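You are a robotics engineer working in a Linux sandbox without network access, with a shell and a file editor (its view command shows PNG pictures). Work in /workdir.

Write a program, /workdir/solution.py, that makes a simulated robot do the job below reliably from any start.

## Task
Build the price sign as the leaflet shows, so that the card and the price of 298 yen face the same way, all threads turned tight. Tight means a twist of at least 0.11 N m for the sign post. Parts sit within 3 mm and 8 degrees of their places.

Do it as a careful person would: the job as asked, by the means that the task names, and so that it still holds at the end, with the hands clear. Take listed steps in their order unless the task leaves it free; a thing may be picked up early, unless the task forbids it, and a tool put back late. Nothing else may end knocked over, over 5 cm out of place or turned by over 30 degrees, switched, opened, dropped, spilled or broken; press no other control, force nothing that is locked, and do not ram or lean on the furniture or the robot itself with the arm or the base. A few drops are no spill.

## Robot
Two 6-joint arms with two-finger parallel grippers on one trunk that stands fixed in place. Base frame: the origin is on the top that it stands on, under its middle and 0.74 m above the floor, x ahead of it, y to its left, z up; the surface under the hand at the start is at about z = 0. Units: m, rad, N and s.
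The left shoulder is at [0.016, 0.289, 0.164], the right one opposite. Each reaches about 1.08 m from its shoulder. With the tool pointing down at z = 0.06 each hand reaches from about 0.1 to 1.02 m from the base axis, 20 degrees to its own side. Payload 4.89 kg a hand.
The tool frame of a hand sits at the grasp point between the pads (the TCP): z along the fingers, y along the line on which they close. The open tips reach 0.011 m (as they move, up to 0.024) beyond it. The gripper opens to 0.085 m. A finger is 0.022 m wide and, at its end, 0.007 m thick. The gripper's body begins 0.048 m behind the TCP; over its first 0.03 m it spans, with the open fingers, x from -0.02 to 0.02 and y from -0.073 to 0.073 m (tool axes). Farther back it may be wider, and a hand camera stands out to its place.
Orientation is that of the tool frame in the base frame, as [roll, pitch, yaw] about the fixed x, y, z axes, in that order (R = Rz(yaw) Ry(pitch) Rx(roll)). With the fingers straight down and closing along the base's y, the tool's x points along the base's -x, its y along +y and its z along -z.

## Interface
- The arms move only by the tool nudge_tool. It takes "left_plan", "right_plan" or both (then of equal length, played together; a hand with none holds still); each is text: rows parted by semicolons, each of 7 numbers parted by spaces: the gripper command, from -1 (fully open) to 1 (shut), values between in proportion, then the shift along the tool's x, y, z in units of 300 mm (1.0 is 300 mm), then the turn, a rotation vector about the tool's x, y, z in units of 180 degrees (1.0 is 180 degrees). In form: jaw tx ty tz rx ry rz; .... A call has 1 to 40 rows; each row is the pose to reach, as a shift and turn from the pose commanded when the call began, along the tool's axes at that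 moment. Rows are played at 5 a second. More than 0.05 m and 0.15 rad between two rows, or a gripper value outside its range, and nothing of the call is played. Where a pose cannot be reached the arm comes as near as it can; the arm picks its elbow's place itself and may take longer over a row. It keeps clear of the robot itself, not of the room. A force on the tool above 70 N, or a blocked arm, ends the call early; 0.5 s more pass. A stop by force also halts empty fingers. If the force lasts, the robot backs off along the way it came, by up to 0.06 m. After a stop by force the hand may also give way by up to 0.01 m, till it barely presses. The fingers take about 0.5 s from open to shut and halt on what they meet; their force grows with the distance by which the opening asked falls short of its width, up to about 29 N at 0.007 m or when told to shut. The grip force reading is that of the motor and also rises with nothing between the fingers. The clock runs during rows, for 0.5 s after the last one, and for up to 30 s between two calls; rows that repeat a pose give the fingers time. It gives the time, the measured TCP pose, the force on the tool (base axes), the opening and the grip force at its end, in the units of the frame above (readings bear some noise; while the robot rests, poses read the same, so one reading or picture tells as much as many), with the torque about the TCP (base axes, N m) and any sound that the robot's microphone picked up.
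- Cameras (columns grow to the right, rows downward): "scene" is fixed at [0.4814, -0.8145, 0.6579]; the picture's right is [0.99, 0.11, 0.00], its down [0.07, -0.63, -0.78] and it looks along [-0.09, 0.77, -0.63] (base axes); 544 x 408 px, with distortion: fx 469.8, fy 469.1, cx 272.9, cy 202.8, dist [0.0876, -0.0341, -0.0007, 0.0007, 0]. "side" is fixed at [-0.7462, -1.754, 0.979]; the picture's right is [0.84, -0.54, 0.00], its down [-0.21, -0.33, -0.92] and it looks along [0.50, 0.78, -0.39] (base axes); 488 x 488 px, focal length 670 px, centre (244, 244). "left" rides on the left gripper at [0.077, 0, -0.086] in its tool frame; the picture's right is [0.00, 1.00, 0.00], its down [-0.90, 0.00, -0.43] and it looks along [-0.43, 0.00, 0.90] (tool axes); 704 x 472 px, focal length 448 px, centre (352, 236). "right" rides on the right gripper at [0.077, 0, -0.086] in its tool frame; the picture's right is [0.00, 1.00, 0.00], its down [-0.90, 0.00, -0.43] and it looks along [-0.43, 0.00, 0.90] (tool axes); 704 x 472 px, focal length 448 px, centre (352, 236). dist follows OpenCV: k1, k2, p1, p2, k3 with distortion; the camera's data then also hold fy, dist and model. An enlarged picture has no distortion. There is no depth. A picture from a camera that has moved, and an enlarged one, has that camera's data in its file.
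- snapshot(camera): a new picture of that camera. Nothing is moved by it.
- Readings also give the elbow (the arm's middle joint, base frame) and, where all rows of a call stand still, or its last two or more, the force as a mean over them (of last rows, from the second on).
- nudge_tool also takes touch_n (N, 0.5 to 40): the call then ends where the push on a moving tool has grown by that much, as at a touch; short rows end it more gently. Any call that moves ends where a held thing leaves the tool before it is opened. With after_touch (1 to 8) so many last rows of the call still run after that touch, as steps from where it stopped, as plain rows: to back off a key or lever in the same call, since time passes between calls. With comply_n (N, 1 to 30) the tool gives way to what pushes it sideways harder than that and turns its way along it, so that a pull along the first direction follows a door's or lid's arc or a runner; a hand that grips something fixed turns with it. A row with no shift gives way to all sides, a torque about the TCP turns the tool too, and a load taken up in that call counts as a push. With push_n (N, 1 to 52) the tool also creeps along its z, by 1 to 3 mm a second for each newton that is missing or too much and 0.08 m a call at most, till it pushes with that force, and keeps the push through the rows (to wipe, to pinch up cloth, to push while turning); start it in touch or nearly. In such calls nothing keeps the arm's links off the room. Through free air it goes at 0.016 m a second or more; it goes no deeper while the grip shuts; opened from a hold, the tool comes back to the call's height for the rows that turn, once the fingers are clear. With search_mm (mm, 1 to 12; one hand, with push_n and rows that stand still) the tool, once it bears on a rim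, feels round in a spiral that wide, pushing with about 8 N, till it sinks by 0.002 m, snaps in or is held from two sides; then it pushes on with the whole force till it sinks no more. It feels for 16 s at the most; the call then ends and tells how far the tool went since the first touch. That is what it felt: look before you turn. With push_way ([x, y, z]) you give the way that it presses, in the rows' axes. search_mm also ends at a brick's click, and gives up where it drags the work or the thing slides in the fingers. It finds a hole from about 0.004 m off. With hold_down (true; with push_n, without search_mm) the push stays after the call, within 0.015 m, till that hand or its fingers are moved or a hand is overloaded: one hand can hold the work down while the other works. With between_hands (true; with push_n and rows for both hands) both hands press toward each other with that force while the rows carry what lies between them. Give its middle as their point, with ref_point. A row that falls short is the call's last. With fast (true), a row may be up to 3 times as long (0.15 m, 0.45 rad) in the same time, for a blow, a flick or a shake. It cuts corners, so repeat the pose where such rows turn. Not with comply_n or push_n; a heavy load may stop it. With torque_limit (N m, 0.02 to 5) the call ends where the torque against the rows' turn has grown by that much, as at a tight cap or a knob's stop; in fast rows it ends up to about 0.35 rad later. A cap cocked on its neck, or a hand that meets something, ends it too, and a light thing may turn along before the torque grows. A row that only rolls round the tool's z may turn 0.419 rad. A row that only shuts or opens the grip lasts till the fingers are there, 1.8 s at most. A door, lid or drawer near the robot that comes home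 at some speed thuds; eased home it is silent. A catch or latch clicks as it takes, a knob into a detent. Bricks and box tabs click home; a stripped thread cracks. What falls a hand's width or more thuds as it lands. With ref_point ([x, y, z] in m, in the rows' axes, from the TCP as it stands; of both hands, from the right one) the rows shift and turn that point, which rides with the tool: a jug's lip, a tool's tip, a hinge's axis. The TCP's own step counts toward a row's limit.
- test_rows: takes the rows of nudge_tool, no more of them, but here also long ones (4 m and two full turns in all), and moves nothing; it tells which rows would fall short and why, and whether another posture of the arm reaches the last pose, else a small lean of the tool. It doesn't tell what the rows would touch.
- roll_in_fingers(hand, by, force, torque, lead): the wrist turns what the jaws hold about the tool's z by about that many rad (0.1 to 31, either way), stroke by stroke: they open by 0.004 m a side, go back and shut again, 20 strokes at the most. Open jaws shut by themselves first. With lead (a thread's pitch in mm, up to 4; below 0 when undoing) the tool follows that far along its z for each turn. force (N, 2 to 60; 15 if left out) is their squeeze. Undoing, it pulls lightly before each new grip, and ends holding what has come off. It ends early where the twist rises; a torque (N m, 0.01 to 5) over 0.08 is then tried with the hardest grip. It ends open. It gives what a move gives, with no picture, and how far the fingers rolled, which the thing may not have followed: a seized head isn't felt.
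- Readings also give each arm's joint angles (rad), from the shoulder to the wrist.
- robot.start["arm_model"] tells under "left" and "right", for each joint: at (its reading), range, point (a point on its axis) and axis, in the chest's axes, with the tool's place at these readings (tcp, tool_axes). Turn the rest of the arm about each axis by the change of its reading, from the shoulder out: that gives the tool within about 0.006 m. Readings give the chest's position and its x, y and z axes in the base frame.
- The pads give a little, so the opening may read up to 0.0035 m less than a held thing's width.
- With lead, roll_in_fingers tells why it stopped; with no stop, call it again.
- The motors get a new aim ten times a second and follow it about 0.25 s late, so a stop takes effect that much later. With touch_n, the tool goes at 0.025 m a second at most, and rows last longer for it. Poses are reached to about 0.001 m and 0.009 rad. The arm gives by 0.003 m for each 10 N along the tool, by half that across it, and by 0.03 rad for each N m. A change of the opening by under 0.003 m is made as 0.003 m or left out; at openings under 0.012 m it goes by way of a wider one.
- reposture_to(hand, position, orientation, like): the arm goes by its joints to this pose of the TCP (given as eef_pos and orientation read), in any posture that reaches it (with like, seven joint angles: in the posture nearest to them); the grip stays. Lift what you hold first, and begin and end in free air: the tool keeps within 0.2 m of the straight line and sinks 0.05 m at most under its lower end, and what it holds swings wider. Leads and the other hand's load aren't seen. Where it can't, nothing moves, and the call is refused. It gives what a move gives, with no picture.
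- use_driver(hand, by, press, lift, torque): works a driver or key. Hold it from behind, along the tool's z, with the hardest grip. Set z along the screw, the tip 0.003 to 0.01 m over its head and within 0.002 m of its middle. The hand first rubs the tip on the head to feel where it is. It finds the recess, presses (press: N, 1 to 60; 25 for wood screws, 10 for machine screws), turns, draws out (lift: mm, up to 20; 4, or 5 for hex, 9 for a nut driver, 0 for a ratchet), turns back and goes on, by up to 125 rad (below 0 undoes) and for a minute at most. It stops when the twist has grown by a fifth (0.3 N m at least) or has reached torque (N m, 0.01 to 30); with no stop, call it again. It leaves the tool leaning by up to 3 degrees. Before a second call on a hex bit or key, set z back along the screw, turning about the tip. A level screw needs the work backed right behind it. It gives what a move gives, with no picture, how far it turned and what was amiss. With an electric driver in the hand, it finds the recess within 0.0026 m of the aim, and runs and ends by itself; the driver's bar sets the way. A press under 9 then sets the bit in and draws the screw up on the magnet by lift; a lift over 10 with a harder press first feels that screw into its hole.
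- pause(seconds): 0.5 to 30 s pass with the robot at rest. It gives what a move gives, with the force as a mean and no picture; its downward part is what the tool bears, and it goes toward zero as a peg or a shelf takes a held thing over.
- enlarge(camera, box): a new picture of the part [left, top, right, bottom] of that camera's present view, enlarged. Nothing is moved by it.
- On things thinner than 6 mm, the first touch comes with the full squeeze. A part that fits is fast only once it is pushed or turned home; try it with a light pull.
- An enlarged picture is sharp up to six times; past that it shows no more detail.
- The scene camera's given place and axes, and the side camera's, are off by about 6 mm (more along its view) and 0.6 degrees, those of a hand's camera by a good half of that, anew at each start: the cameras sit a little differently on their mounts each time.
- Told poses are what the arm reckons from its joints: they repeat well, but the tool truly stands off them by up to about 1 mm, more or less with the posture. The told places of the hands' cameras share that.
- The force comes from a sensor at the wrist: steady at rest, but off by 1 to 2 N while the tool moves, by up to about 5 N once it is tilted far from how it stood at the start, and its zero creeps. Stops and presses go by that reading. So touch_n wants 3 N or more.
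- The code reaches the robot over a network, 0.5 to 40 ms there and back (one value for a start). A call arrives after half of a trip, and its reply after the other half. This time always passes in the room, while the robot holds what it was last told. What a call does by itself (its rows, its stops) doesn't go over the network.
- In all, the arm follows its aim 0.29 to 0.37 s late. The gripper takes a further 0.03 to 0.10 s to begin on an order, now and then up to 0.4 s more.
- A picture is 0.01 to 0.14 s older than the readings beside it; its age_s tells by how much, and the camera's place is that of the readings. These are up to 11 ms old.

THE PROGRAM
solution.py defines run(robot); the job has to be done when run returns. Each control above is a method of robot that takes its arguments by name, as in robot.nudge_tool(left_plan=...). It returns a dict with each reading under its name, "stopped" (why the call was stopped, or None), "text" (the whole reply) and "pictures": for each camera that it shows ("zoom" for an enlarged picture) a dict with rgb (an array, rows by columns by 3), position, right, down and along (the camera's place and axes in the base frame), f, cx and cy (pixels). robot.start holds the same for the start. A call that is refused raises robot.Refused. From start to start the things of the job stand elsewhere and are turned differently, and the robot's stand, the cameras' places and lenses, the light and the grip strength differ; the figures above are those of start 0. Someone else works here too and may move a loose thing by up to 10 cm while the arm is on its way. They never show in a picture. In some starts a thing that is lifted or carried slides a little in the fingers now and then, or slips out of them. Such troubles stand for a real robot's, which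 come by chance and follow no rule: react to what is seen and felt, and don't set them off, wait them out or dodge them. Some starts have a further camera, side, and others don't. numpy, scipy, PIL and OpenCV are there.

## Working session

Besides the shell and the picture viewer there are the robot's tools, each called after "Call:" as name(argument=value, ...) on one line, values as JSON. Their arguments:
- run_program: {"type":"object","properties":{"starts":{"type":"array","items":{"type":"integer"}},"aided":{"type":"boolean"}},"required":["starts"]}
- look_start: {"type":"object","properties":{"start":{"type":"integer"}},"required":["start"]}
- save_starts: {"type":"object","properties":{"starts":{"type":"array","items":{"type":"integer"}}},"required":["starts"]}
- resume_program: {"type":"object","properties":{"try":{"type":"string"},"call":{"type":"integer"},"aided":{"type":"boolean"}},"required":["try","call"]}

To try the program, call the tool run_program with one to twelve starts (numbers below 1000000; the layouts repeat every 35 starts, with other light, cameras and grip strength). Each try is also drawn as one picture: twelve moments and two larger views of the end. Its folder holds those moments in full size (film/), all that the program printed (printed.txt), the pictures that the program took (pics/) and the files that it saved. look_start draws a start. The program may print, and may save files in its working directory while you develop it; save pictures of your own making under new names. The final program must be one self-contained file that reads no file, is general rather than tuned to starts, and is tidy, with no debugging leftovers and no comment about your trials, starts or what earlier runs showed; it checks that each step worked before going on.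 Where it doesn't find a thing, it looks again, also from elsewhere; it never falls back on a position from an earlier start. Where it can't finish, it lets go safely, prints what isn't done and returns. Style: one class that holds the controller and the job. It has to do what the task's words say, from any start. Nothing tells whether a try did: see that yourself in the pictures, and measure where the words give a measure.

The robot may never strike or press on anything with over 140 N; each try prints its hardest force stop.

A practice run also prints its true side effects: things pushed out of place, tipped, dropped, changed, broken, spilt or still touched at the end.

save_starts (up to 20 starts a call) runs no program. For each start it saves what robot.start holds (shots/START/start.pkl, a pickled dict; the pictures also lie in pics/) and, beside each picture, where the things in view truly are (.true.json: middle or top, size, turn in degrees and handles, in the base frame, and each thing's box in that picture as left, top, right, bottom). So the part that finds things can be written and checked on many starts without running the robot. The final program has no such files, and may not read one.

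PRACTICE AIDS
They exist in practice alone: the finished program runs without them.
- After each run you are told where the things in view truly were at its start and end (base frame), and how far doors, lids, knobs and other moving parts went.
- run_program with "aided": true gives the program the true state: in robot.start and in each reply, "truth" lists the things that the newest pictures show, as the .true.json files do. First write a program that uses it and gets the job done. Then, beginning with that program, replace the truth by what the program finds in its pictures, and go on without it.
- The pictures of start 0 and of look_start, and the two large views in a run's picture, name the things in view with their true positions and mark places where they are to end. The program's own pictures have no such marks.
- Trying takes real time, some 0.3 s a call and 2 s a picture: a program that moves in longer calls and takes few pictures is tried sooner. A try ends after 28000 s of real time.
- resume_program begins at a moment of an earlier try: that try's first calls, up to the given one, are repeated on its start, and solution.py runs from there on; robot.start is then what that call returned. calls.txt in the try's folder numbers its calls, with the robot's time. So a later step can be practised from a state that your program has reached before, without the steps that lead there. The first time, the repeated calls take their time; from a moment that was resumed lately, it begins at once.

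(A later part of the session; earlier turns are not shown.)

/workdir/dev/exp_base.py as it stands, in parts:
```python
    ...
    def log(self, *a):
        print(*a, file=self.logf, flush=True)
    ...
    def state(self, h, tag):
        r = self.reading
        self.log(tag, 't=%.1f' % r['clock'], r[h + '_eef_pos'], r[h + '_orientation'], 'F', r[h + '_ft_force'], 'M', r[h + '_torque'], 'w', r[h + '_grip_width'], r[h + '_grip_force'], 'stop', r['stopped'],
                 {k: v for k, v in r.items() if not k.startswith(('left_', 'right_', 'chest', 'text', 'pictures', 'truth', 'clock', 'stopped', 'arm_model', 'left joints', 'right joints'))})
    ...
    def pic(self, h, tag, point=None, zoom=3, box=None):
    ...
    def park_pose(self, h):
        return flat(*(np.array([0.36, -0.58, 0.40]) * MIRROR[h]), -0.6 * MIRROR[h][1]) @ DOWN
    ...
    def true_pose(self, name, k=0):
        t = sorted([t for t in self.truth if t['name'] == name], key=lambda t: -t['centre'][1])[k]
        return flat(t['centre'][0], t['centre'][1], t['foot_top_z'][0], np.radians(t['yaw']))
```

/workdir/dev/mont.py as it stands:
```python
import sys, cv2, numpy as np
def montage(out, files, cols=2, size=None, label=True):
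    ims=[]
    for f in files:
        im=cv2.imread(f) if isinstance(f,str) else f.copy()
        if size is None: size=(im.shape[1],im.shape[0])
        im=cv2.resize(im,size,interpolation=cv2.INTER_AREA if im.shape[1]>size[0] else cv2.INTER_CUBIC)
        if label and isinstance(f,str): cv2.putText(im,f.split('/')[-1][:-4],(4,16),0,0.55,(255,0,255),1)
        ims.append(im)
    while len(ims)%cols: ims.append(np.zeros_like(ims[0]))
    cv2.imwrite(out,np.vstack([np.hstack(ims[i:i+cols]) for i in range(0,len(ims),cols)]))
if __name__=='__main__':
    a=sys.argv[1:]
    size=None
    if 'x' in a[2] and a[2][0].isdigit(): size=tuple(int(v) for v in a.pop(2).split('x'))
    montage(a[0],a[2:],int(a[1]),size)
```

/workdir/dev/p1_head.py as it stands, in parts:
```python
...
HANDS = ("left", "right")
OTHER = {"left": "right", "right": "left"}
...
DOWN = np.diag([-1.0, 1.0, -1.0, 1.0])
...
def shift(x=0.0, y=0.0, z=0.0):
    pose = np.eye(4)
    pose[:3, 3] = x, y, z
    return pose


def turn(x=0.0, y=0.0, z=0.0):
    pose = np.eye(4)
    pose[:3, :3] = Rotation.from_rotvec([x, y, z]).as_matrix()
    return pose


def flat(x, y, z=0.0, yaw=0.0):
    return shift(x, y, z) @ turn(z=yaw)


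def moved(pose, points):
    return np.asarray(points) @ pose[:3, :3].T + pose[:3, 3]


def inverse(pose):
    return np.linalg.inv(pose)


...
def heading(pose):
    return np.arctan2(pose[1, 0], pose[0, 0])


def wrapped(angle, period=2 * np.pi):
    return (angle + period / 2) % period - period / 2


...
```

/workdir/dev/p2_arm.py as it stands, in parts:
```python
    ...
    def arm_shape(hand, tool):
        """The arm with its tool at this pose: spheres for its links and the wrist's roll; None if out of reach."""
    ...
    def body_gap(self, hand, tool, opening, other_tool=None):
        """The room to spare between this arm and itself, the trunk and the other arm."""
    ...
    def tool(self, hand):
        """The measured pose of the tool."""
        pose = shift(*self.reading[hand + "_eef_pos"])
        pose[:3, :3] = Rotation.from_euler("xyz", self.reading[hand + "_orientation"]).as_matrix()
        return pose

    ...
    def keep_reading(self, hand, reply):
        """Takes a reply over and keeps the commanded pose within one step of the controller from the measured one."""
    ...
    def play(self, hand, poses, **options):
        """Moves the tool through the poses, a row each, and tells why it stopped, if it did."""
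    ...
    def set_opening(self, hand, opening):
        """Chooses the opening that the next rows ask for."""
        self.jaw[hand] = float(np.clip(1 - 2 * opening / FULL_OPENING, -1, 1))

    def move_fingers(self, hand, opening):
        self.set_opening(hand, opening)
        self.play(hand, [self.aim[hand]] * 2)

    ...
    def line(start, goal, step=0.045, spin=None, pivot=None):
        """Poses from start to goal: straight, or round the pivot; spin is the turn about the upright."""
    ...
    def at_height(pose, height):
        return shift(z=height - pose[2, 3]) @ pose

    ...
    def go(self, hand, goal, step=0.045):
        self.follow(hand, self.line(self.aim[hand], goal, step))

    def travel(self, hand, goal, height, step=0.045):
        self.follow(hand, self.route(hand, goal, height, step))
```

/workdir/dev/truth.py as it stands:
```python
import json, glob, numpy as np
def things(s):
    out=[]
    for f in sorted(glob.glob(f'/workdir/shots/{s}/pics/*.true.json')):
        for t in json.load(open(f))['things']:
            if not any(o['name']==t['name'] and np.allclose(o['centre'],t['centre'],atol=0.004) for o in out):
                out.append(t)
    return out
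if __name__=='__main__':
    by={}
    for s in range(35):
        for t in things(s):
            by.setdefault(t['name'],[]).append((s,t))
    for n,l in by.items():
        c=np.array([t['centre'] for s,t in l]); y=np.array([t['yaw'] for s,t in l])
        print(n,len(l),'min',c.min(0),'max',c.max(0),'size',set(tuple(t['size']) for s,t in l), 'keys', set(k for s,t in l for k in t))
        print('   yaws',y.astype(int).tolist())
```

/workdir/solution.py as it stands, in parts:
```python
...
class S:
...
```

```bash
cd /workdir && cat > dev/exp2.py <<'EOF'
    def tr(self, names=('sign post', 'sign foot')):
        r = self.robot.snapshot(camera='scene')
        self.log('   truth', [(t['name'], t['centre'], t['foot_top_z'], t['yaw'], t['tilt']) for t in r['truth'] if t['name'] in names])
    def twist(self):
        h = 'right'; self.set_opening(h, 0.016); self.state(h, 'begin'); self.tr()
        self.move_fingers(h, 0); self.state(h, 'grip')
        for i in range(12):
            self.play(h, [self.aim[h] @ turn(z=0.04)] * 3); self.state(h, 'roll %d' % i)
            if i % 3 == 2: self.tr()
        self.move_fingers(h, 0.016); self.state(h, 'open'); self.tr()
        r = self.robot.roll_in_fingers(hand=h, by=3.0, force=60, torque=0.25, lead=1.25); self.keep_reading(h, r); self.state(h, 'rolled'); self.log(r['text']); self.tr()

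def run(robot):
    S(robot).twist()
EOF
cat > dev/mk.sh <<'EOF'
#!/bin/bash
cd /workdir; (cat dev/p1_head.py; printf '\n\nclass S:\n'; cat dev/p2_arm.py dev/exp_base.py "$@") > solution.py; python3 -c "import ast;ast.parse(open('/workdir/solution.py').read())"
EOF
chmod +x dev/mk.sh; dev/mk.sh dev/exp2.py
```

```text
(no output)
```

Call:
resume_program(try="008_start0", call=42, aided=true)

```text
start 0: the program ran to its end; ended at 177 s after 22 calls; force stops 0; side effects: none; picture: runs/009_start0/film.png
truly, at the start (base frame, m): spacer tube middle [0.399, -0.116, 0.026], turned -67.0 degrees; red end cap middle [0.259, -0.307, 0.013], turned 79.0 degrees; spacer tube middle [0.276, -0.398, 0.026], turned -49.0 degrees; red end cap middle [0.441, -0.404, 0.013], turned 87.0 degrees; black price rail middle [0.102, 0.205, 0.011], turned -38.0 degrees; red card rail middle [0.159, -0.022, 0.011], turned -102.0 degrees; yen tile middle [0.288, 0.361, 0.034], turned -102.0 degrees; eight tile middle [0.267, 0.263, 0.034], turned -102.0 degrees; two tile middle [0.257, 0.214, 0.034], turned -102.0 degrees; nine tile middle [0.246, 0.165, 0.034], turned -102.0 degrees; croquette card middle [0.494, 0.186, 0.051], turned -94.0 degrees; orange offer flag middle [0.199, -0.269, 0.033], turned -168.0 degrees; sign post middle [0.376, -0.266, 0.088], turned 77.0 degrees; sign post middle [0.357, -0.343, 0.088], turned 77.0 degrees; price sign leaflet middle [0.603, -0.205, 0.133], turned -94.0 degrees; card rack middle [0.495, 0.186, 0.01], turned -94.0 degrees
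truly, at the end (base frame, m): spacer tube middle [0.399, -0.116, 0.026], turned -67.0 degrees; red end cap middle [0.259, -0.307, 0.013], turned 79.0 degrees; spacer tube middle [0.276, -0.398, 0.026], turned -49.0 degrees; red end cap middle [0.441, -0.404, 0.013], turned 87.0 degrees; black price rail middle [0.102, 0.205, 0.011], turned -38.0 degrees; red card rail middle [0.159, -0.022, 0.011], turned -102.0 degrees; yen tile middle [0.288, 0.361, 0.034], turned -102.0 degrees; eight tile middle [0.267, 0.263, 0.034], turned -102.0 degrees; two tile middle [0.257, 0.214, 0.034], turned -102.0 degrees; nine tile middle [0.246, 0.165, 0.034], turned -102.0 degrees; croquette card middle [0.494, 0.186, 0.051], turned -94.0 degrees; orange offer flag middle [0.199, -0.269, 0.033], turned -168.0 degrees; sign post middle [0.311, 0.064, 0.086], turned 126.0 degrees; sign post middle [0.357, -0.344, 0.088], turned 76.0 degrees; sign foot middle [0.311, -0.041, 0.011], turned -90.0 degrees; tile rack middle [0.267, 0.263, 0.01], turned -102.0 degrees
```

```bash
cd /workdir && cat runs/009_start0/log.txt | cut -c1-700; cat runs/009_start0/printed.txt | head
```

```text
begin t=142.0 [0.3117, 0.0644, 0.1402] [3.141, 0.016, 3.067] F [0.0, 0.3, 0.3] M [-0.04, -0.01, 0.0] w 0.016 0.0 stop None {'taken': ''}
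   truth [('sign post', [0.311, 0.064, 0.086], [0.01, 0.161], 126.0, 0), ('sign post', [0.357, -0.344, 0.088], [0.012, 0.163], 76.0, 0), ('sign foot', [0.311, -0.041, 0.011], [0.0, 0.021], -90.0, 0)]
grip t=143.3 [0.3117, 0.0644, 0.1403] [3.141, 0.016, 3.067] F [0.0, 0.1, 0.4] M [-0.01, -0.02, 0.03] w 0.01 28.4 stop None {}
roll 0 t=144.6 [0.3117, 0.0644, 0.1403] [-3.142, 0.016, 3.026] F [0.2, -0.2, 0.2] M [0.0, 0.01, 0.08] w 0.01 29.1 stop None {}
roll 1 t=145.9 [0.3117, 0.0643, 0.1403] [-3.142, 0.016, 2.988] F [-0.1, 0.1, 0.3] M [-0.04, -0.02, 0.09] w 0.01 28.7 stop None {}
roll 2 t=147.1 [0.3117, 0.0643, 0.1403] [3.141, 0.015, 2.948] F [0.3, 0.2, 0.1] M [-0.06, 0.01, 0.1] w 0.01 29.3 stop None {}
   truth [('sign post', [0.311, 0.064, 0.086], [0.01, 0.161], 126.0, 0), ('sign post', [0.357, -0.344, 0.088], [0.012, 0.163], 76.0, 0), ('sign foot', [0.311, -0.041, 0.011], [0.0, 0.021], -90.0, 0)]
roll 3 t=148.4 [0.3117, 0.0642, 0.1403] [-3.142, 0.015, 2.906] F [0.1, -0.2, 0.4] M [-0.01, -0.01, 0.1] w 0.01 29.1 stop None {}
roll 4 t=149.7 [0.3117, 0.0642, 0.1402] [-3.141, 0.016, 2.869] F [0.0, -0.2, 0.0] M [-0.02, -0.03, 0.09] w 0.01 28.7 stop None {}
roll 5 t=151.0 [0.3117, 0.0641, 0.1402] [-3.141, 0.016, 2.826] F [0.0, -0.1, 0.3] M [-0.03, -0.02, 0.07] w 0.01 29.1 stop None {}
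   truth [('sign post', [0.311, 0.064, 0.086], [0.01, 0.161], 126.0, 0), ('sign post', [0.357, -0.344, 0.088], [0.012, 0.163], 76.0, 0), ('sign foot', [0.311, -0.041, 0.011], [0.0, 0.021], -90.0, 0)]
roll 6 t=152.3 [0.3117, 0.0641, 0.1402] [-3.141, 0.016, 2.789] F [-0.2, -0.3, 0.3] M [-0.02, -0.06, 0.06] w 0.01 28.9 stop None {}
roll 7 t=153.6 [0.3117, 0.064, 0.1402] [-3.142, 0.015, 2.746] F [-0.2, 0.0, 0.3] M [-0.05, -0.04, 0.08] w 0.01 28.5 stop None {}
roll 8 t=154.8 [0.3117, 0.064, 0.1402] [-3.142, 0.016, 2.712] F [0.0, 0.4, 0.4] M [-0.09, -0.01, 0.08] w 0.01 29.0 stop None {}
   truth [('sign post', [0.311, 0.064, 0.086], [0.01, 0.161], 126.0, 0), ('sign post', [0.357, -0.344, 0.088], [0.012, 0.163], 76.0, 0), ('sign foot', [0.311, -0.041, 0.011], [0.0, 0.021], -90.0, 0)]
roll 9 t=156.2 [0.3116, 0.0637, 0.1401] [3.136, 0.012, 2.665] F [-0.8, -0.3, 0.7] M [-0.14, -0.07, 0.06] w 0.01 28.9 stop None {}
roll 10 t=157.4 [0.3114, 0.064, 0.1401] [3.14, 0.014, 2.634] F [0.2, -2.8, 1.1] M [-0.12, 0.04, 0.09] w 0.01 29.1 stop None {}
roll 11 t=158.7 [0.3114, 0.0639, 0.1401] [-3.142, 0.014, 2.592] F [-0.1, 0.0, 0.6] M [-0.09, 0.01, 0.12] w 0.01 28.8 stop None {}
   truth [('sign post', [0.311, 0.064, 0.086], [0.01, 0.161], 126.0, 0), ('sign post', [0.357, -0.344, 0.088], [0.012, 0.163], 76.0, 0), ('sign foot', [0.311, -0.041, 0.011], [0.0, 0.021], -90.0, 0)]
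open t=160.0 [0.3114, 0.0639, 0.1401] [3.141, 0.014, 2.583] F [-0.2, 0.4, 0.4] M [-0.04, -0.02, 0.0] w 0.016 0.0 stop None {}
   truth [('sign post', [0.311, 0.064, 0.086], [0.01, 0.161], 126.0, 0), ('sign post', [0.357, -0.344, 0.088], [0.012, 0.163], 76.0, 0), ('sign foot', [0.311, -0.041, 0.011], [0.0, 0.021], -90.0, 0)]
rolled t=177.4 [0.312, 0.0608, 0.1409] [3.124, 0.005, 1.684] F [-0.5, 0.1, 0.1] M [-0.01, -0.07, -0.01] w 0.016 0.1 stop None {'fingers rolled': 3.002, 'strokes': 2}
clock: 177.4
left_eef_pos: [0.3598, 0.5794, 0.4003]
left_orientation: [3.138, -0.003, -2.543]
left_ft_force: [0.0, -1.3, 0.2]
left_mean force: [0.02, -0.81, 0.16]
left_torque: [0.18, 0.01, -0.01]
left_grip_width: 0.0852
left_grip_force: 0.0
left_joint angles: [-0.892, -0.408, 0.0, 1.752, 1.34, 1.574, -0.293]
left_elbow: [-0.041, 0.2841, 0.554]
right_eef_pos: [0.312, 0.0608, 0.1409]
right_orientation: [3.124, 0.005, 1.684]
right_ft_force: [-0.5, 0.1, 0.1]
right_mean force: [-0.68, 0.52, -0.05]
right_torque: [-0.01, -0.07, -0.01]
right_grip_width: 0.016
right_grip_force: 0.1
right_joint angles: [0.846, 0.206, 0.0, 1.895, 2.11, 1.587, 2.304]
right_elbow: [0.112, -0.351, 0.58]
chest position: [0.0, 0.0001, 0.1639]
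chest axes: [[1.0, 0.0, 0.0], [0.0, 1.0, 0.0], [0.0, 0.0, 1.0]]
fingers rolled: 3.002
strokes: 2
   truth [('sign post', [0.311, 0.064, 0.086], [0.01, 0.161], 126.0, 0), ('sign post', [0.357, -0.344, 0.088], [0.012, 0.163], 76.0, 0), ('sign foot', [0.311, -0.041, 0.011], [0.0, 0.021], -90.0, 0)]
```

```bash
cd /workdir && cat > dev/exp2.py <<'EOF'
    def tr(self, names=('sign post', 'sign foot')):
        r = self.robot.snapshot(camera='scene')
        self.log('   truth', [(t['name'], t['centre'], t['foot_top_z'], t['yaw'], t['tilt']) for t in r['truth'] if t['name'] in names])
    def twist(self):
        h = 'right'; self.set_opening(h, 0.016); self.state(h, 'begin'); self.tr()
        self.move_fingers(h, 0.045); self.go(h, shift(z=0.10) @ self.aim[h])
        axis = shift(0.3108, 0.0645, 0.036)
        T = axis @ turn(z=0.6) @ turn(y=-np.radians(38)) @ DOWN @ shift(0.004, 0, -0.012)
        self.travel(h, shift(z=0.03) @ T @ shift(z=-0.06), 0.26); self.pic(h, 'pre'); self.pic('scene', 'pre')
        self.go(h, T, 0.02); self.state(h, 'there'); self.pic(h, 'there'); self.pic('scene', 'there')
        for i in range(3):
            self.play(h, [self.aim[h]] * 3); self.state(h, 'zero')
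        self.move_fingers(h, 0); self.state(h, 'grip')
        for i in range(14):
            self.play(h, [axis @ turn(z=-0.03 * (i + 1)) @ inverse(axis) @ T] * 3); self.state(h, 'roll %d' % i)
            self.tr()
            r = self.reading; m = np.array(r[h + '_torque']) + np.cross(self.tool(h)[:3, 3] - axis[:3, 3], r[h + '_ft_force'])
            self.log('     about axis', m)
            if m[2] > 0.33: break
        self.move_fingers(h, 0.045); self.state(h, 'open'); self.tr()
        self.go(h, self.aim[h] @ shift(z=-0.06))

def run(robot):
    S(robot).twist()
EOF
dev/mk.sh dev/exp2.py
```

```text
(no output)
```

Call:
resume_program(try="008_start0", call=42, aided=true)

```text
start 0: the program ran to its end; ended at 179 s after 44 calls; force stops 0; side effects: none; picture: runs/010_start0/film.png
truly, at the start (base frame, m): spacer tube middle [0.399, -0.116, 0.026], turned -67.0 degrees; red end cap middle [0.259, -0.307, 0.013], turned 79.0 degrees; spacer tube middle [0.276, -0.398, 0.026], turned -49.0 degrees; red end cap middle [0.441, -0.404, 0.013], turned 87.0 degrees; black price rail middle [0.102, 0.205, 0.011], turned -38.0 degrees; red card rail middle [0.159, -0.022, 0.011], turned -102.0 degrees; yen tile middle [0.288, 0.361, 0.034], turned -102.0 degrees; eight tile middle [0.267, 0.263, 0.034], turned -102.0 degrees; two tile middle [0.257, 0.214, 0.034], turned -102.0 degrees; nine tile middle [0.246, 0.165, 0.034], turned -102.0 degrees; croquette card middle [0.494, 0.186, 0.051], turned -94.0 degrees; orange offer flag middle [0.199, -0.269, 0.033], turned -168.0 degrees; sign post middle [0.376, -0.266, 0.088], turned 77.0 degrees; sign post middle [0.357, -0.343, 0.088], turned 77.0 degrees; price sign leaflet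 middle [0.603, -0.205, 0.133], turned -94.0 degrees; card rack middle [0.495, 0.186, 0.01], turned -94.0 degrees
truly, at the end (base frame, m): spacer tube middle [0.399, -0.116, 0.026], turned -67.0 degrees; red end cap middle [0.259, -0.307, 0.013], turned 79.0 degrees; spacer tube middle [0.276, -0.398, 0.026], turned -49.0 degrees; red end cap middle [0.441, -0.404, 0.013], turned 87.0 degrees; black price rail middle [0.102, 0.205, 0.011], turned -38.0 degrees; red card rail middle [0.159, -0.022, 0.011], turned -102.0 degrees; yen tile middle [0.288, 0.361, 0.034], turned -102.0 degrees; eight tile middle [0.267, 0.263, 0.034], turned -102.0 degrees; two tile middle [0.257, 0.214, 0.034], turned -102.0 degrees; nine tile middle [0.246, 0.165, 0.034], turned -102.0 degrees; croquette card middle [0.494, 0.186, 0.051], turned -94.0 degrees; orange offer flag middle [0.199, -0.269, 0.033], turned -168.0 degrees; sign post middle [0.311, 0.064, 0.086], turned 110.0 degrees; sign post middle [0.357, -0.344, 0.088], turned 76.0 degrees; sign foot middle [0.311, -0.041, 0.011], turned -90.0 degrees; tile rack middle [0.267, 0.263, 0.01], turned -102.0 degrees
```

```bash
cd /workdir && d=$(ls -d runs/* | tail -1); cat $d/log.txt | cut -c1-300 | sed "s/('sign post', \[0.357, -0.344, 0.088\], \[0.012, 0.163\], 76.0, 0), //"; cat $d/printed.txt | head; python3 dev/mont.py dev/m1.png 2 $d/v0*.png
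```

```text
begin t=142.0 [0.3117, 0.0644, 0.1402] [3.142, 0.015, 3.067] F [0.0, 0.3, 0.3] M [-0.04, -0.01, 0.0] w 0.016 0.0 stop None {'taken': ''}
   truth [('sign post', [0.311, 0.064, 0.086], [0.01, 0.161], 126.0, 0), ('sign foot', [0.311, -0.041, 0.011], [0.0, 0.021], -90.0, 0)]
there t=152.2 [0.3024, 0.0583, 0.0433] [-3.14, 0.661, -2.548] F [-0.1, -1.0, 0.7] M [0.1, 0.01, 0.08] w 0.0449 0.1 stop None {}
zero t=153.6 [0.3024, 0.0582, 0.0434] [-3.14, 0.661, -2.548] F [-0.3, -0.8, 0.7] M [0.07, -0.01, 0.06] w 0.0449 0.2 stop None {}
zero t=154.9 [0.3024, 0.0582, 0.0434] [-3.14, 0.661, -2.548] F [-0.6, -0.8, 0.6] M [0.08, -0.05, 0.05] w 0.0449 0.1 stop None {}
zero t=156.2 [0.3024, 0.0582, 0.0433] [-3.14, 0.661, -2.548] F [-0.3, -0.7, 0.7] M [0.06, -0.01, 0.05] w 0.0449 0.2 stop None {}
grip t=157.6 [0.302, 0.0585, 0.0435] [3.14, 0.662, -2.546] F [-1.9, 0.3, 1.0] M [0.13, 0.0, 0.13] w 0.022 28.6 stop None {}
roll 0 t=158.9 [0.3017, 0.0587, 0.0435] [3.14, 0.661, -2.569] F [-0.7, -0.4, 0.1] M [0.11, -0.05, 0.18] w 0.022 28.7 stop None {}
   truth [('sign post', [0.311, 0.064, 0.086], [0.01, 0.161], 126.0, 0), ('sign foot', [0.311, -0.041, 0.011], [0.0, 0.021], -90.0, 0)]
     about axis [ 0.11242 -0.05434  0.17958]
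roll 1 t=160.2 [0.3016, 0.059, 0.0435] [3.142, 0.662, -2.6] F [-0.2, -0.4, 0.2] M [0.09, -0.08, 0.17] w 0.022 28.8 stop None {}
   truth [('sign post', [0.311, 0.064, 0.086], [0.01, 0.161], 124.0, 0), ('sign foot', [0.311, -0.041, 0.011], [0.0, 0.021], -90.0, 0)]
     about axis [ 0.0919  -0.07966  0.17258]
roll 2 t=161.6 [0.3013, 0.0593, 0.0434] [3.14, 0.661, -2.632] F [0.2, -0.8, 0.0] M [0.12, -0.07, 0.23] w 0.022 29.2 stop None {}
   truth [('sign post', [0.311, 0.064, 0.086], [0.01, 0.161], 122.0, 0), ('sign foot', [0.311, -0.041, 0.011], [0.0, 0.021], -90.0, 0)]
     about axis [ 0.12592 -0.06852  0.23864]
roll 3 t=162.9 [0.3012, 0.0595, 0.0434] [3.14, 0.661, -2.657] F [-0.7, -1.1, 0.3] M [0.14, -0.06, 0.22] w 0.022 28.1 stop None {}
   truth [('sign post', [0.311, 0.064, 0.086], [0.01, 0.161], 120.0, 0), ('sign foot', [0.311, -0.041, 0.011], [0.0, 0.021], -90.0, 0)]
     about axis [ 0.14664 -0.0623   0.22706]
roll 4 t=164.2 [0.301, 0.0598, 0.0434] [3.14, 0.661, -2.69] F [-0.6, -0.7, 0.2] M [0.12, -0.04, 0.2] w 0.022 28.6 stop None {}
   truth [('sign post', [0.311, 0.064, 0.086], [0.01, 0.161], 119.0, 0), ('sign foot', [0.311, -0.041, 0.011], [0.0, 0.021], -90.0, 0)]
     about axis [ 0.12424 -0.04248  0.20404]
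roll 5 t=165.5 [0.3011, 0.0602, 0.0434] [3.14, 0.662, -2.719] F [-0.1, -1.0, 0.5] M [0.11, -0.05, 0.25] w 0.022 28.7 stop None {}
   truth [('sign post', [0.311, 0.064, 0.086], [0.01, 0.161], 117.0, 0), ('sign foot', [0.311, -0.041, 0.011], [0.0, 0.021], -90.0, 0)]
     about axis [ 0.11525 -0.04589  0.25927]
roll 6 t=166.8 [0.301, 0.0605, 0.0434] [3.14, 0.661, -2.751] F [0.0, -0.7, 0.3] M [0.15, -0.06, 0.26] w 0.022 28.4 stop None {}
   truth [('sign post', [0.311, 0.064, 0.086], [0.01, 0.161], 115.0, 0), ('sign foot', [0.311, -0.041, 0.011], [0.0, 0.021], -90.0, 0)]
     about axis [ 0.15398 -0.05706  0.26686]
roll 7 t=168.1 [0.3006, 0.0608, 0.0433] [3.14, 0.661, -2.779] F [0.1, -1.0, 0.1] M [0.15, 0.0, 0.28] w 0.022 28.9 stop None {}
   truth [('sign post', [0.311, 0.064, 0.086], [0.01, 0.161], 114.0, 0), ('sign foot', [0.311, -0.041, 0.011], [0.0, 0.021], -90.0, 0)]
     about axis [0.15693 0.00175 0.29057]
roll 8 t=169.4 [0.3005, 0.0611, 0.0433] [3.14, 0.662, -2.81] F [0.0, -1.0, 0.4] M [0.13, -0.06, 0.26] w 0.022 29.2 stop None {}
   truth [('sign post', [0.311, 0.064, 0.086], [0.01, 0.161], 112.0, 0), ('sign foot', [0.311, -0.041, 0.011], [0.0, 0.021], -90.0, 0)]
     about axis [ 0.13594 -0.05588  0.2703 ]
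roll 9 t=170.8 [0.3006, 0.0612, 0.0431] [3.14, 0.661, -2.839] F [-0.1, -0.7, 0.5] M [0.11, -0.05, 0.26] w 0.022 28.7 stop None {}
   truth [('sign post', [0.311, 0.064, 0.086], [0.01, 0.161], 110.0, 0), ('sign foot', [0.311, -0.041, 0.011], [0.0, 0.021], -90.0, 0)]
     about axis [ 0.11332 -0.04561  0.26681]
roll 10 t=172.1 [0.3007, 0.0615, 0.0431] [3.14, 0.662, -2.87] F [0.2, -0.3, 0.2] M [0.1, -0.06, 0.27] w 0.022 29.0 stop None {}
   truth [('sign post', [0.311, 0.064, 0.086], [0.01, 0.161], 110.0, 0), ('sign foot', [0.311, -0.041, 0.011], [0.0, 0.021], -90.0, 0)]
     about axis [ 0.10153 -0.05656  0.27363]
roll 11 t=173.4 [0.3008, 0.0618, 0.0433] [3.14, 0.662, -2.899] F [-0.1, -1.2, 0.7] M [0.14, -0.03, 0.24] w 0.0216 28.7 stop None {}
   truth [('sign post', [0.311, 0.064, 0.086], [0.01, 0.161], 110.0, 0), ('sign foot', [0.311, -0.041, 0.011], [0.0, 0.021], -90.0, 0)]
     about axis [ 0.14687 -0.02373  0.25173]
roll 12 t=174.7 [0.3003, 0.0621, 0.0433] [3.14, 0.66, -2.934] F [-1.5, -0.5, 0.2] M [0.12, -0.07, 0.23] w 0.0216 28.4 stop None {}
   truth [('sign post', [0.311, 0.064, 0.086], [0.01, 0.161], 110.0, 0), ('sign foot', [0.311, -0.041, 0.011], [0.0, 0.021], -90.0, 0)]
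     about axis [ 0.12317 -0.07885  0.23165]
roll 13 t=176.0 [0.3002, 0.0624, 0.0433] [3.14, 0.667, -2.96] F [-3.3, -2.2, 0.2] M [0.13, -0.05, 0.2] w 0.0216 28.9 stop None {}
   truth [('sign post', [0.311, 0.064, 0.086], [0.01, 0.161], 110.0, 0), ('sign foot', [0.311, -0.041, 0.011], [0.0, 0.021], -90.0, 0)]
     about axis [ 0.14564 -0.07197  0.21639]
open t=177.3 [0.3001, 0.0625, 0.0432] [3.14, 0.666, -2.969] F [-0.5, -0.9, 0.1] M [0.12, -0.09, 0.07] w 0.0449 0.1 stop None {}
   truth [('sign post', [0.311, 0.064, 0.086], [0.01, 0.161], 110.0, 0), ('sign foot', [0.311, -0.041, 0.011], [0.0, 0.021], -90.0, 0)]
```

View /workdir/dev/m1.png

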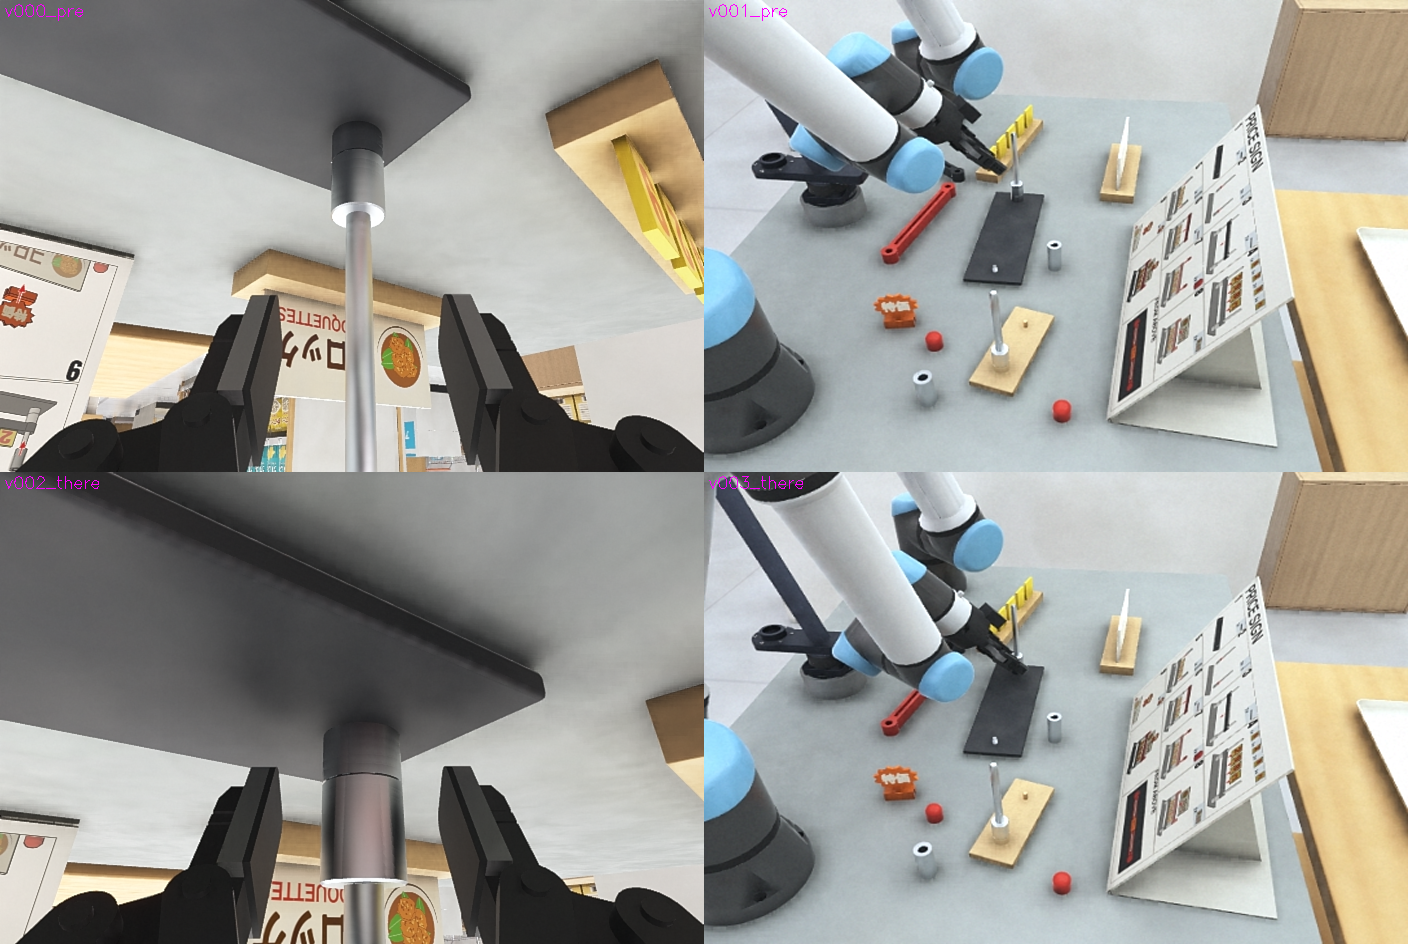

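```bash
cd /workdir && python3 - <<'EOF'
import sys; sys.path.insert(0,'dev')
from truth import things
T=[{k:t[k] for k in ('name','centre','foot_top_z','yaw','tilt')} for t in things(0) if t['name'] not in ('sign post','sign foot')]
for t in T: print(t)
open('dev/t0.py','w').write('    T0 = '+repr(T)+'\n')
EOF
cat > dev/exp3.py <<'EOF'
    def tr(self, names):
        r = self.robot.snapshot(camera='scene')
        self.log('   truth', [(t['name'], t['centre'], t['foot_top_z'], t['yaw'], t['tilt']) for t in r['truth'] if t['name'] in names])
    def choose(self, P, gz, opening, yaws):
        def score(h, y):
            return min(0.03, *(self.body_gap(h, self.at_height(flat(*P[:2, 3], 0, y) @ DOWN, z), opening, self.park_pose(OTHER[h])) for z in (P[2, 3] + gz, 0.15, 0.25))) - 0.002 * abs(wrapped(y)) + 0.001 * (h == self.last)
        return max(product(HANDS, yaws), key=lambda a: score(*a))
    def fetch(self, tag, name, k, gz, opening, turns, top, gx=0.0):
        P = self.true_pose(name, k)
        h, y = self.choose(P, gz, opening, [heading(P) + t for t in turns])
        if h != self.last: self.travel(self.last, self.park_pose(self.last), 0.4)
        self.last = h
        G = flat(*P[:2, 3], P[2, 3] + gz, y) @ DOWN @ shift(x=gx)
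        self.travel(h, shift(z=0.10) @ G, 0.33); self.pic(h, tag + '_look'); self.pic(h, tag + '_lookz', moved(P, [0, 0, top * 0.6]), 2.5)
        self.set_opening(h, opening); self.go(h, shift(z=0.03) @ G); self.go(h, G, 0.01); self.state(h, tag + ' down')
        self.move_fingers(h, 0); self.state(h, tag + ' grip')
        self.go(h, shift(z=0.03) @ G, 0.015); self.state(h, tag + ' lifted')
        return h, shift(z=0) @ inverse(G) @ P
    def put(self, h, tag, rel, goals, entry, height, touch=6, over=0.004, side=0.0, push=0):
        Ts = [g @ inverse(rel) for g in goals]
        T = max(Ts, key=lambda T: min(0.03, self.body_gap(h, T, 0.02)) - 0.002 * abs(self.arm_shape(h, T).roll))
        self.travel(h, shift(z=entry + 0.03) @ T @ shift(y=side), height, 0.03); self.state(h, tag + ' hover')
        self.pic(h, tag + '_held'); self.pic(h, tag + '_heldz', box=[176, 200, 528, 436]); self.pic('scene', tag + '_hover')
        self.go(h, shift(z=entry + 0.006) @ T, 0.02); self.state(h, tag + ' above'); self.log('   aim', T[:3, 3]); self.pic(h, tag + '_above')
        self.play(h, self.line(self.aim[h], shift(z=-over) @ T, 0.005), touch_n=touch); self.state(h, tag + ' inserted')
        self.log('   bottom z', (self.tool(h) @ rel)[2, 3], 'wanted', goals[0][2, 3])
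        if push:
            self.play(h, self.line(self.aim[h], shift(z=-0.02) @ self.aim[h], 0.002), touch_n=push); self.state(h, tag + ' pushed')
            self.log('   bottom z', (self.tool(h) @ rel)[2, 3])
        self.pic(h, tag + '_in')
    def release(self, h, tag, opening, name):
        self.move_fingers(h, opening); self.state(h, tag + ' open')
        self.go(h, self.at_height(self.aim[h], max(0.22, self.aim[h][2, 3] + 0.06)), 0.03); self.move_fingers(h, 0.09); self.pic(h, tag + '_after'); self.tr([name, 'sign foot'])
    def rest(self):
        self.truth = list(self.T0); self.last = 'right'; self.note = lambda r: None
        a, b = np.array([0.3108, 0.0643]), np.array([0.3093, -0.1455])
        sign = self.sign = flat(*(a + b) / 2, 0, np.arctan2(*(b - a)[::-1]))
        both = lambda g: [g, g @ turn(z=np.pi)]
        h, rel = self.fetch('black', 'black price rail', 0, 0.028, 0.04, (0, np.pi), 0.022)
        self.put(h, 'black', rel, both(sign @ shift(z=0.05)), 0.111, 0.26, over=0.012); self.release(h, 'black', 0.035, 'black price rail')
        for i, n in enumerate(('two', 'nine', 'eight', 'yen')):
            h, rel = self.fetch(n, n + ' tile', 0, 0.06, 0.025, (0, np.pi), 0.056)
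            self.put(h, n, rel, [sign @ shift((i - 1.5) * 0.042, 0, 0.058)], 0.016, 0.26, over=0.012); self.release(h, n, 0.02, n + ' tile')

def run(robot):
    S(robot).rest()
EOF
dev/mk.sh dev/t0.py dev/exp3.py
```

```text
{'name': 'spacer tube', 'centre': [0.399, -0.116, 0.026], 'foot_top_z': [0.0, 0.052], 'yaw': -67.0, 'tilt': 0}
{'name': 'red end cap', 'centre': [0.259, -0.307, 0.013], 'foot_top_z': [0.0, 0.027], 'yaw': 79.0, 'tilt': 0}
{'name': 'spacer tube', 'centre': [0.276, -0.398, 0.026], 'foot_top_z': [0.0, 0.052], 'yaw': -49.0, 'tilt': 0}
{'name': 'red end cap', 'centre': [0.441, -0.404, 0.013], 'foot_top_z': [0.0, 0.027], 'yaw': 87.0, 'tilt': 0}
{'name': 'black price rail', 'centre': [0.102, 0.205, 0.011], 'foot_top_z': [0.0, 0.022], 'yaw': -38.0, 'tilt': 0}
{'name': 'red card rail', 'centre': [0.159, -0.022, 0.011], 'foot_top_z': [0.0, 0.022], 'yaw': -102.0, 'tilt': 0}
{'name': 'yen tile', 'centre': [0.288, 0.361, 0.034], 'foot_top_z': [0.006, 0.062], 'yaw': -102.0, 'tilt': 0}
{'name': 'eight tile', 'centre': [0.267, 0.263, 0.034], 'foot_top_z': [0.006, 0.062], 'yaw': -102.0, 'tilt': 0}
{'name': 'two tile', 'centre': [0.257, 0.214, 0.034], 'foot_top_z': [0.006, 0.062], 'yaw': -102.0, 'tilt': 0}
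{'name': 'nine tile', 'centre': [0.246, 0.165, 0.034], 'foot_top_z': [0.006, 0.062], 'yaw': -102.0, 'tilt': 0}
{'name': 'croquette card', 'centre': [0.494, 0.186, 0.051], 'foot_top_z': [0.006, 0.096], 'yaw': -94.0, 'tilt': 1}
{'name': 'orange offer flag', 'centre': [0.199, -0.269, 0.033], 'foot_top_z': [0.0, 0.065], 'yaw': -168.0, 'tilt': 0}
{'name': 'price sign leaflet', 'centre': [0.603, -0.205, 0.133], 'foot_top_z': [0.0, 0.265], 'yaw': -94.0, 'tilt': 0}
{'name': 'card rack', 'centre': [0.495, 0.186, 0.01], 'foot_top_z': [0.0, 0.02], 'yaw': -94.0, 'tilt': 0}
```

Call:
resume_program(try="008_start0", call=69, aided=true)

```text
start 0: the program crashed; ended at 256 s after 0 calls; force stops 0; side effects: none; picture: runs/011_start0/film.png
truly, at the start (base frame, m): spacer tube middle [0.399, -0.116, 0.026], turned -67.0 degrees; red end cap middle [0.259, -0.307, 0.013], turned 79.0 degrees; spacer tube middle [0.276, -0.398, 0.026], turned -49.0 degrees; red end cap middle [0.441, -0.404, 0.013], turned 87.0 degrees; black price rail middle [0.102, 0.205, 0.011], turned -38.0 degrees; red card rail middle [0.159, -0.022, 0.011], turned -102.0 degrees; yen tile middle [0.288, 0.361, 0.034], turned -102.0 degrees; eight tile middle [0.267, 0.263, 0.034], turned -102.0 degrees; two tile middle [0.257, 0.214, 0.034], turned -102.0 degrees; nine tile middle [0.246, 0.165, 0.034], turned -102.0 degrees; croquette card middle [0.494, 0.186, 0.051], turned -94.0 degrees; orange offer flag middle [0.199, -0.269, 0.033], turned -168.0 degrees; sign post middle [0.376, -0.266, 0.088], turned 77.0 degrees; sign post middle [0.357, -0.343, 0.088], turned 77.0 degrees; price sign leaflet middle [0.603, -0.205, 0.133], turned -94.0 degrees; card rack middle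 [0.495, 0.186, 0.01], turned -94.0 degrees
truly, at the end (base frame, m): spacer tube middle [0.399, -0.116, 0.026], turned -67.0 degrees; red end cap middle [0.259, -0.307, 0.013], turned 79.0 degrees; spacer tube middle [0.276, -0.398, 0.026], turned -49.0 degrees; red end cap middle [0.441, -0.404, 0.013], turned 87.0 degrees; black price rail middle [0.102, 0.205, 0.011], turned -38.0 degrees; red card rail middle [0.159, -0.022, 0.011], turned -102.0 degrees; yen tile middle [0.288, 0.361, 0.034], turned -102.0 degrees; eight tile middle [0.267, 0.263, 0.034], turned -102.0 degrees; nine tile middle [0.246, 0.165, 0.034], turned -102.0 degrees; croquette card middle [0.494, 0.186, 0.051], turned -94.0 degrees; orange offer flag middle [0.199, -0.269, 0.033], turned -168.0 degrees; sign post middle [0.311, 0.064, 0.086], turned 126.0 degrees; sign post middle [0.308, -0.146, 0.086], turned 130.0 degrees; sign foot middle [0.31, -0.041, 0.011], turned -91.0 degrees; peg block middle [0.367, -0.305, 0.012], turned -104.0 degrees; price sign leaflet middle [0.603, -0.205, 0.133], turned -94.0 degrees
Traceback (most recent call last):
  File "solution.py", line 358, in run
    S(robot).rest()
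    ~~~~~~~~~~~~~^^
  File "solution.py", line 351, in rest
    h, rel = self.fetch('black', 'black price rail', 0, 0.028, 0.04, (0, np.pi), 0.022)
             ~~~~~~~~~~^^^^^^^^^^^^^^^^^^^^^^^^^^^^^^^^^^^^^^^^^^^^^^^^^^^^^^^^^^^^^^^^
  File "solution.py", line 326, in fetch
    self.travel(h, shift(z=0.10) @ G, 0.33); self.pic(h, tag + '_look'); self.pic(h, tag + '_lookz', moved(P, [0, 0, top * 0.6]), 2.5)
    ~~~~~~~~~~~^^^^^^^^^^^^^^^^^^^^^^^^^^^^
  File "solution.py", line 263, in travel
    self.follow(hand, self.route(hand, goal, height, step))
                      ~~~~~~~~~~^^^^^^^^^^^^^^^^^^^^^^^^^^
  File "solution.py", line 251, in route
    raise Trouble("the arm finds no way there")
<run_path>.Trouble: the arm finds no way there
```

```bash
cd /workdir && d=$(ls -d runs/* | tail -1); cat $d/log.txt | cut -c1-260 | grep -v ' open \| hover \| down '; cat $d/printed.txt | tail; python3 dev/mont.py dev/m1.png 3 528x354 $d/v0*black*.png  $d/v0*two_[ia]*.png
```

```text
             ~~~~~~~~~~^^^^^^^^^^^^^^^^^^^^^^^^^^^^^^^^^^^^^^^^^^^^^^^^^^^^^^^^^^^^^^^^
  File "solution.py", line 326, in fetch
    self.travel(h, shift(z=0.10) @ G, 0.33); self.pic(h, tag + '_look'); self.pic(h, tag + '_lookz', moved(P, [0, 0, top * 0.6]), 2.5)
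    ~~~~~~~~~~~^^^^^^^^^^^^^^^^^^^^^^^^^^^^
  File "solution.py", line 263, in travel
    self.follow(hand, self.route(hand, goal, height, step))
                      ~~~~~~~~~~^^^^^^^^^^^^^^^^^^^^^^^^^^
  File "solution.py", line 251, in route
    raise Trouble("the arm finds no way there")
<run_path>.Trouble: the arm finds no way there[ WARN:0@0.006] global loadsave.cpp:275 findDecoder imread_('runs/011_start0/v0*black*.png'): can't open/read file: check file path/integrity
Traceback (most recent call last):
  File "/workdir/dev/mont.py", line 16, in <module>
    montage(a[0],a[2:],int(a[1]),size)
    ~~~~~~~^^^^^^^^^^^^^^^^^^^^^^^^^^^
  File "/workdir/dev/mont.py", line 7, in montage
    im=cv2.resize(im,size,interpolation=cv2.INTER_AREA if im.shape[1]>size[0] else cv2.INTER_CUBIC)
                                                          ^^^^^^^^
AttributeError: 'NoneType' object has no attribute 'shape'
```

```bash
cd /workdir && cat > /tmp/dbg.py <<'EOF'
import sys; sys.path.insert(0,'/workdir')
from solution import *
s=S.__new__(S); s.aim={'right':flat(0.309,-0.145,0.2,0)@DOWN,'left':s.park_pose('left')}; s.last='right'; s.reading={'right_grip_width':0.085,'left_grip_width':0.085}
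P=flat(0.102,0.205,0,np.radians(-38))
for h in HANDS:
  for y in (heading(P),heading(P)+np.pi):
    print(h,round(y,2),[round(s.body_gap(h, s.at_height(flat(*P[:2, 3], 0, y) @ DOWN, z), 0.04, s.park_pose(OTHER[h])),3) for z in (0.028,0.1,0.15,0.2,0.25,0.33)])
EOF
python3 /tmp/dbg.py
```

```text
left -0.66 [-1.0, np.float64(-0.013), np.float64(0.014), np.float64(0.052), np.float64(0.082), np.float64(0.125)]
left 2.48 [-1.0, -1.0, -1.0, -1.0, -1.0, -1.0]
right -0.66 [np.float64(-0.058), np.float64(-0.085), np.float64(-0.099), np.float64(-0.109), np.float64(-0.113), np.float64(-0.113)]
right 2.48 [np.float64(-0.058), np.float64(-0.085), np.float64(-0.099), np.float64(-0.109), np.float64(-0.113), np.float64(-0.113)]
```

```bash
cd /workdir && ls shots/*/pics/*side*.png | wc -l; python3 dev/mont.py dev/m1.png 5 380x380 $(ls shots/*/pics/*side*.png | head -20)
```

```text
35
```

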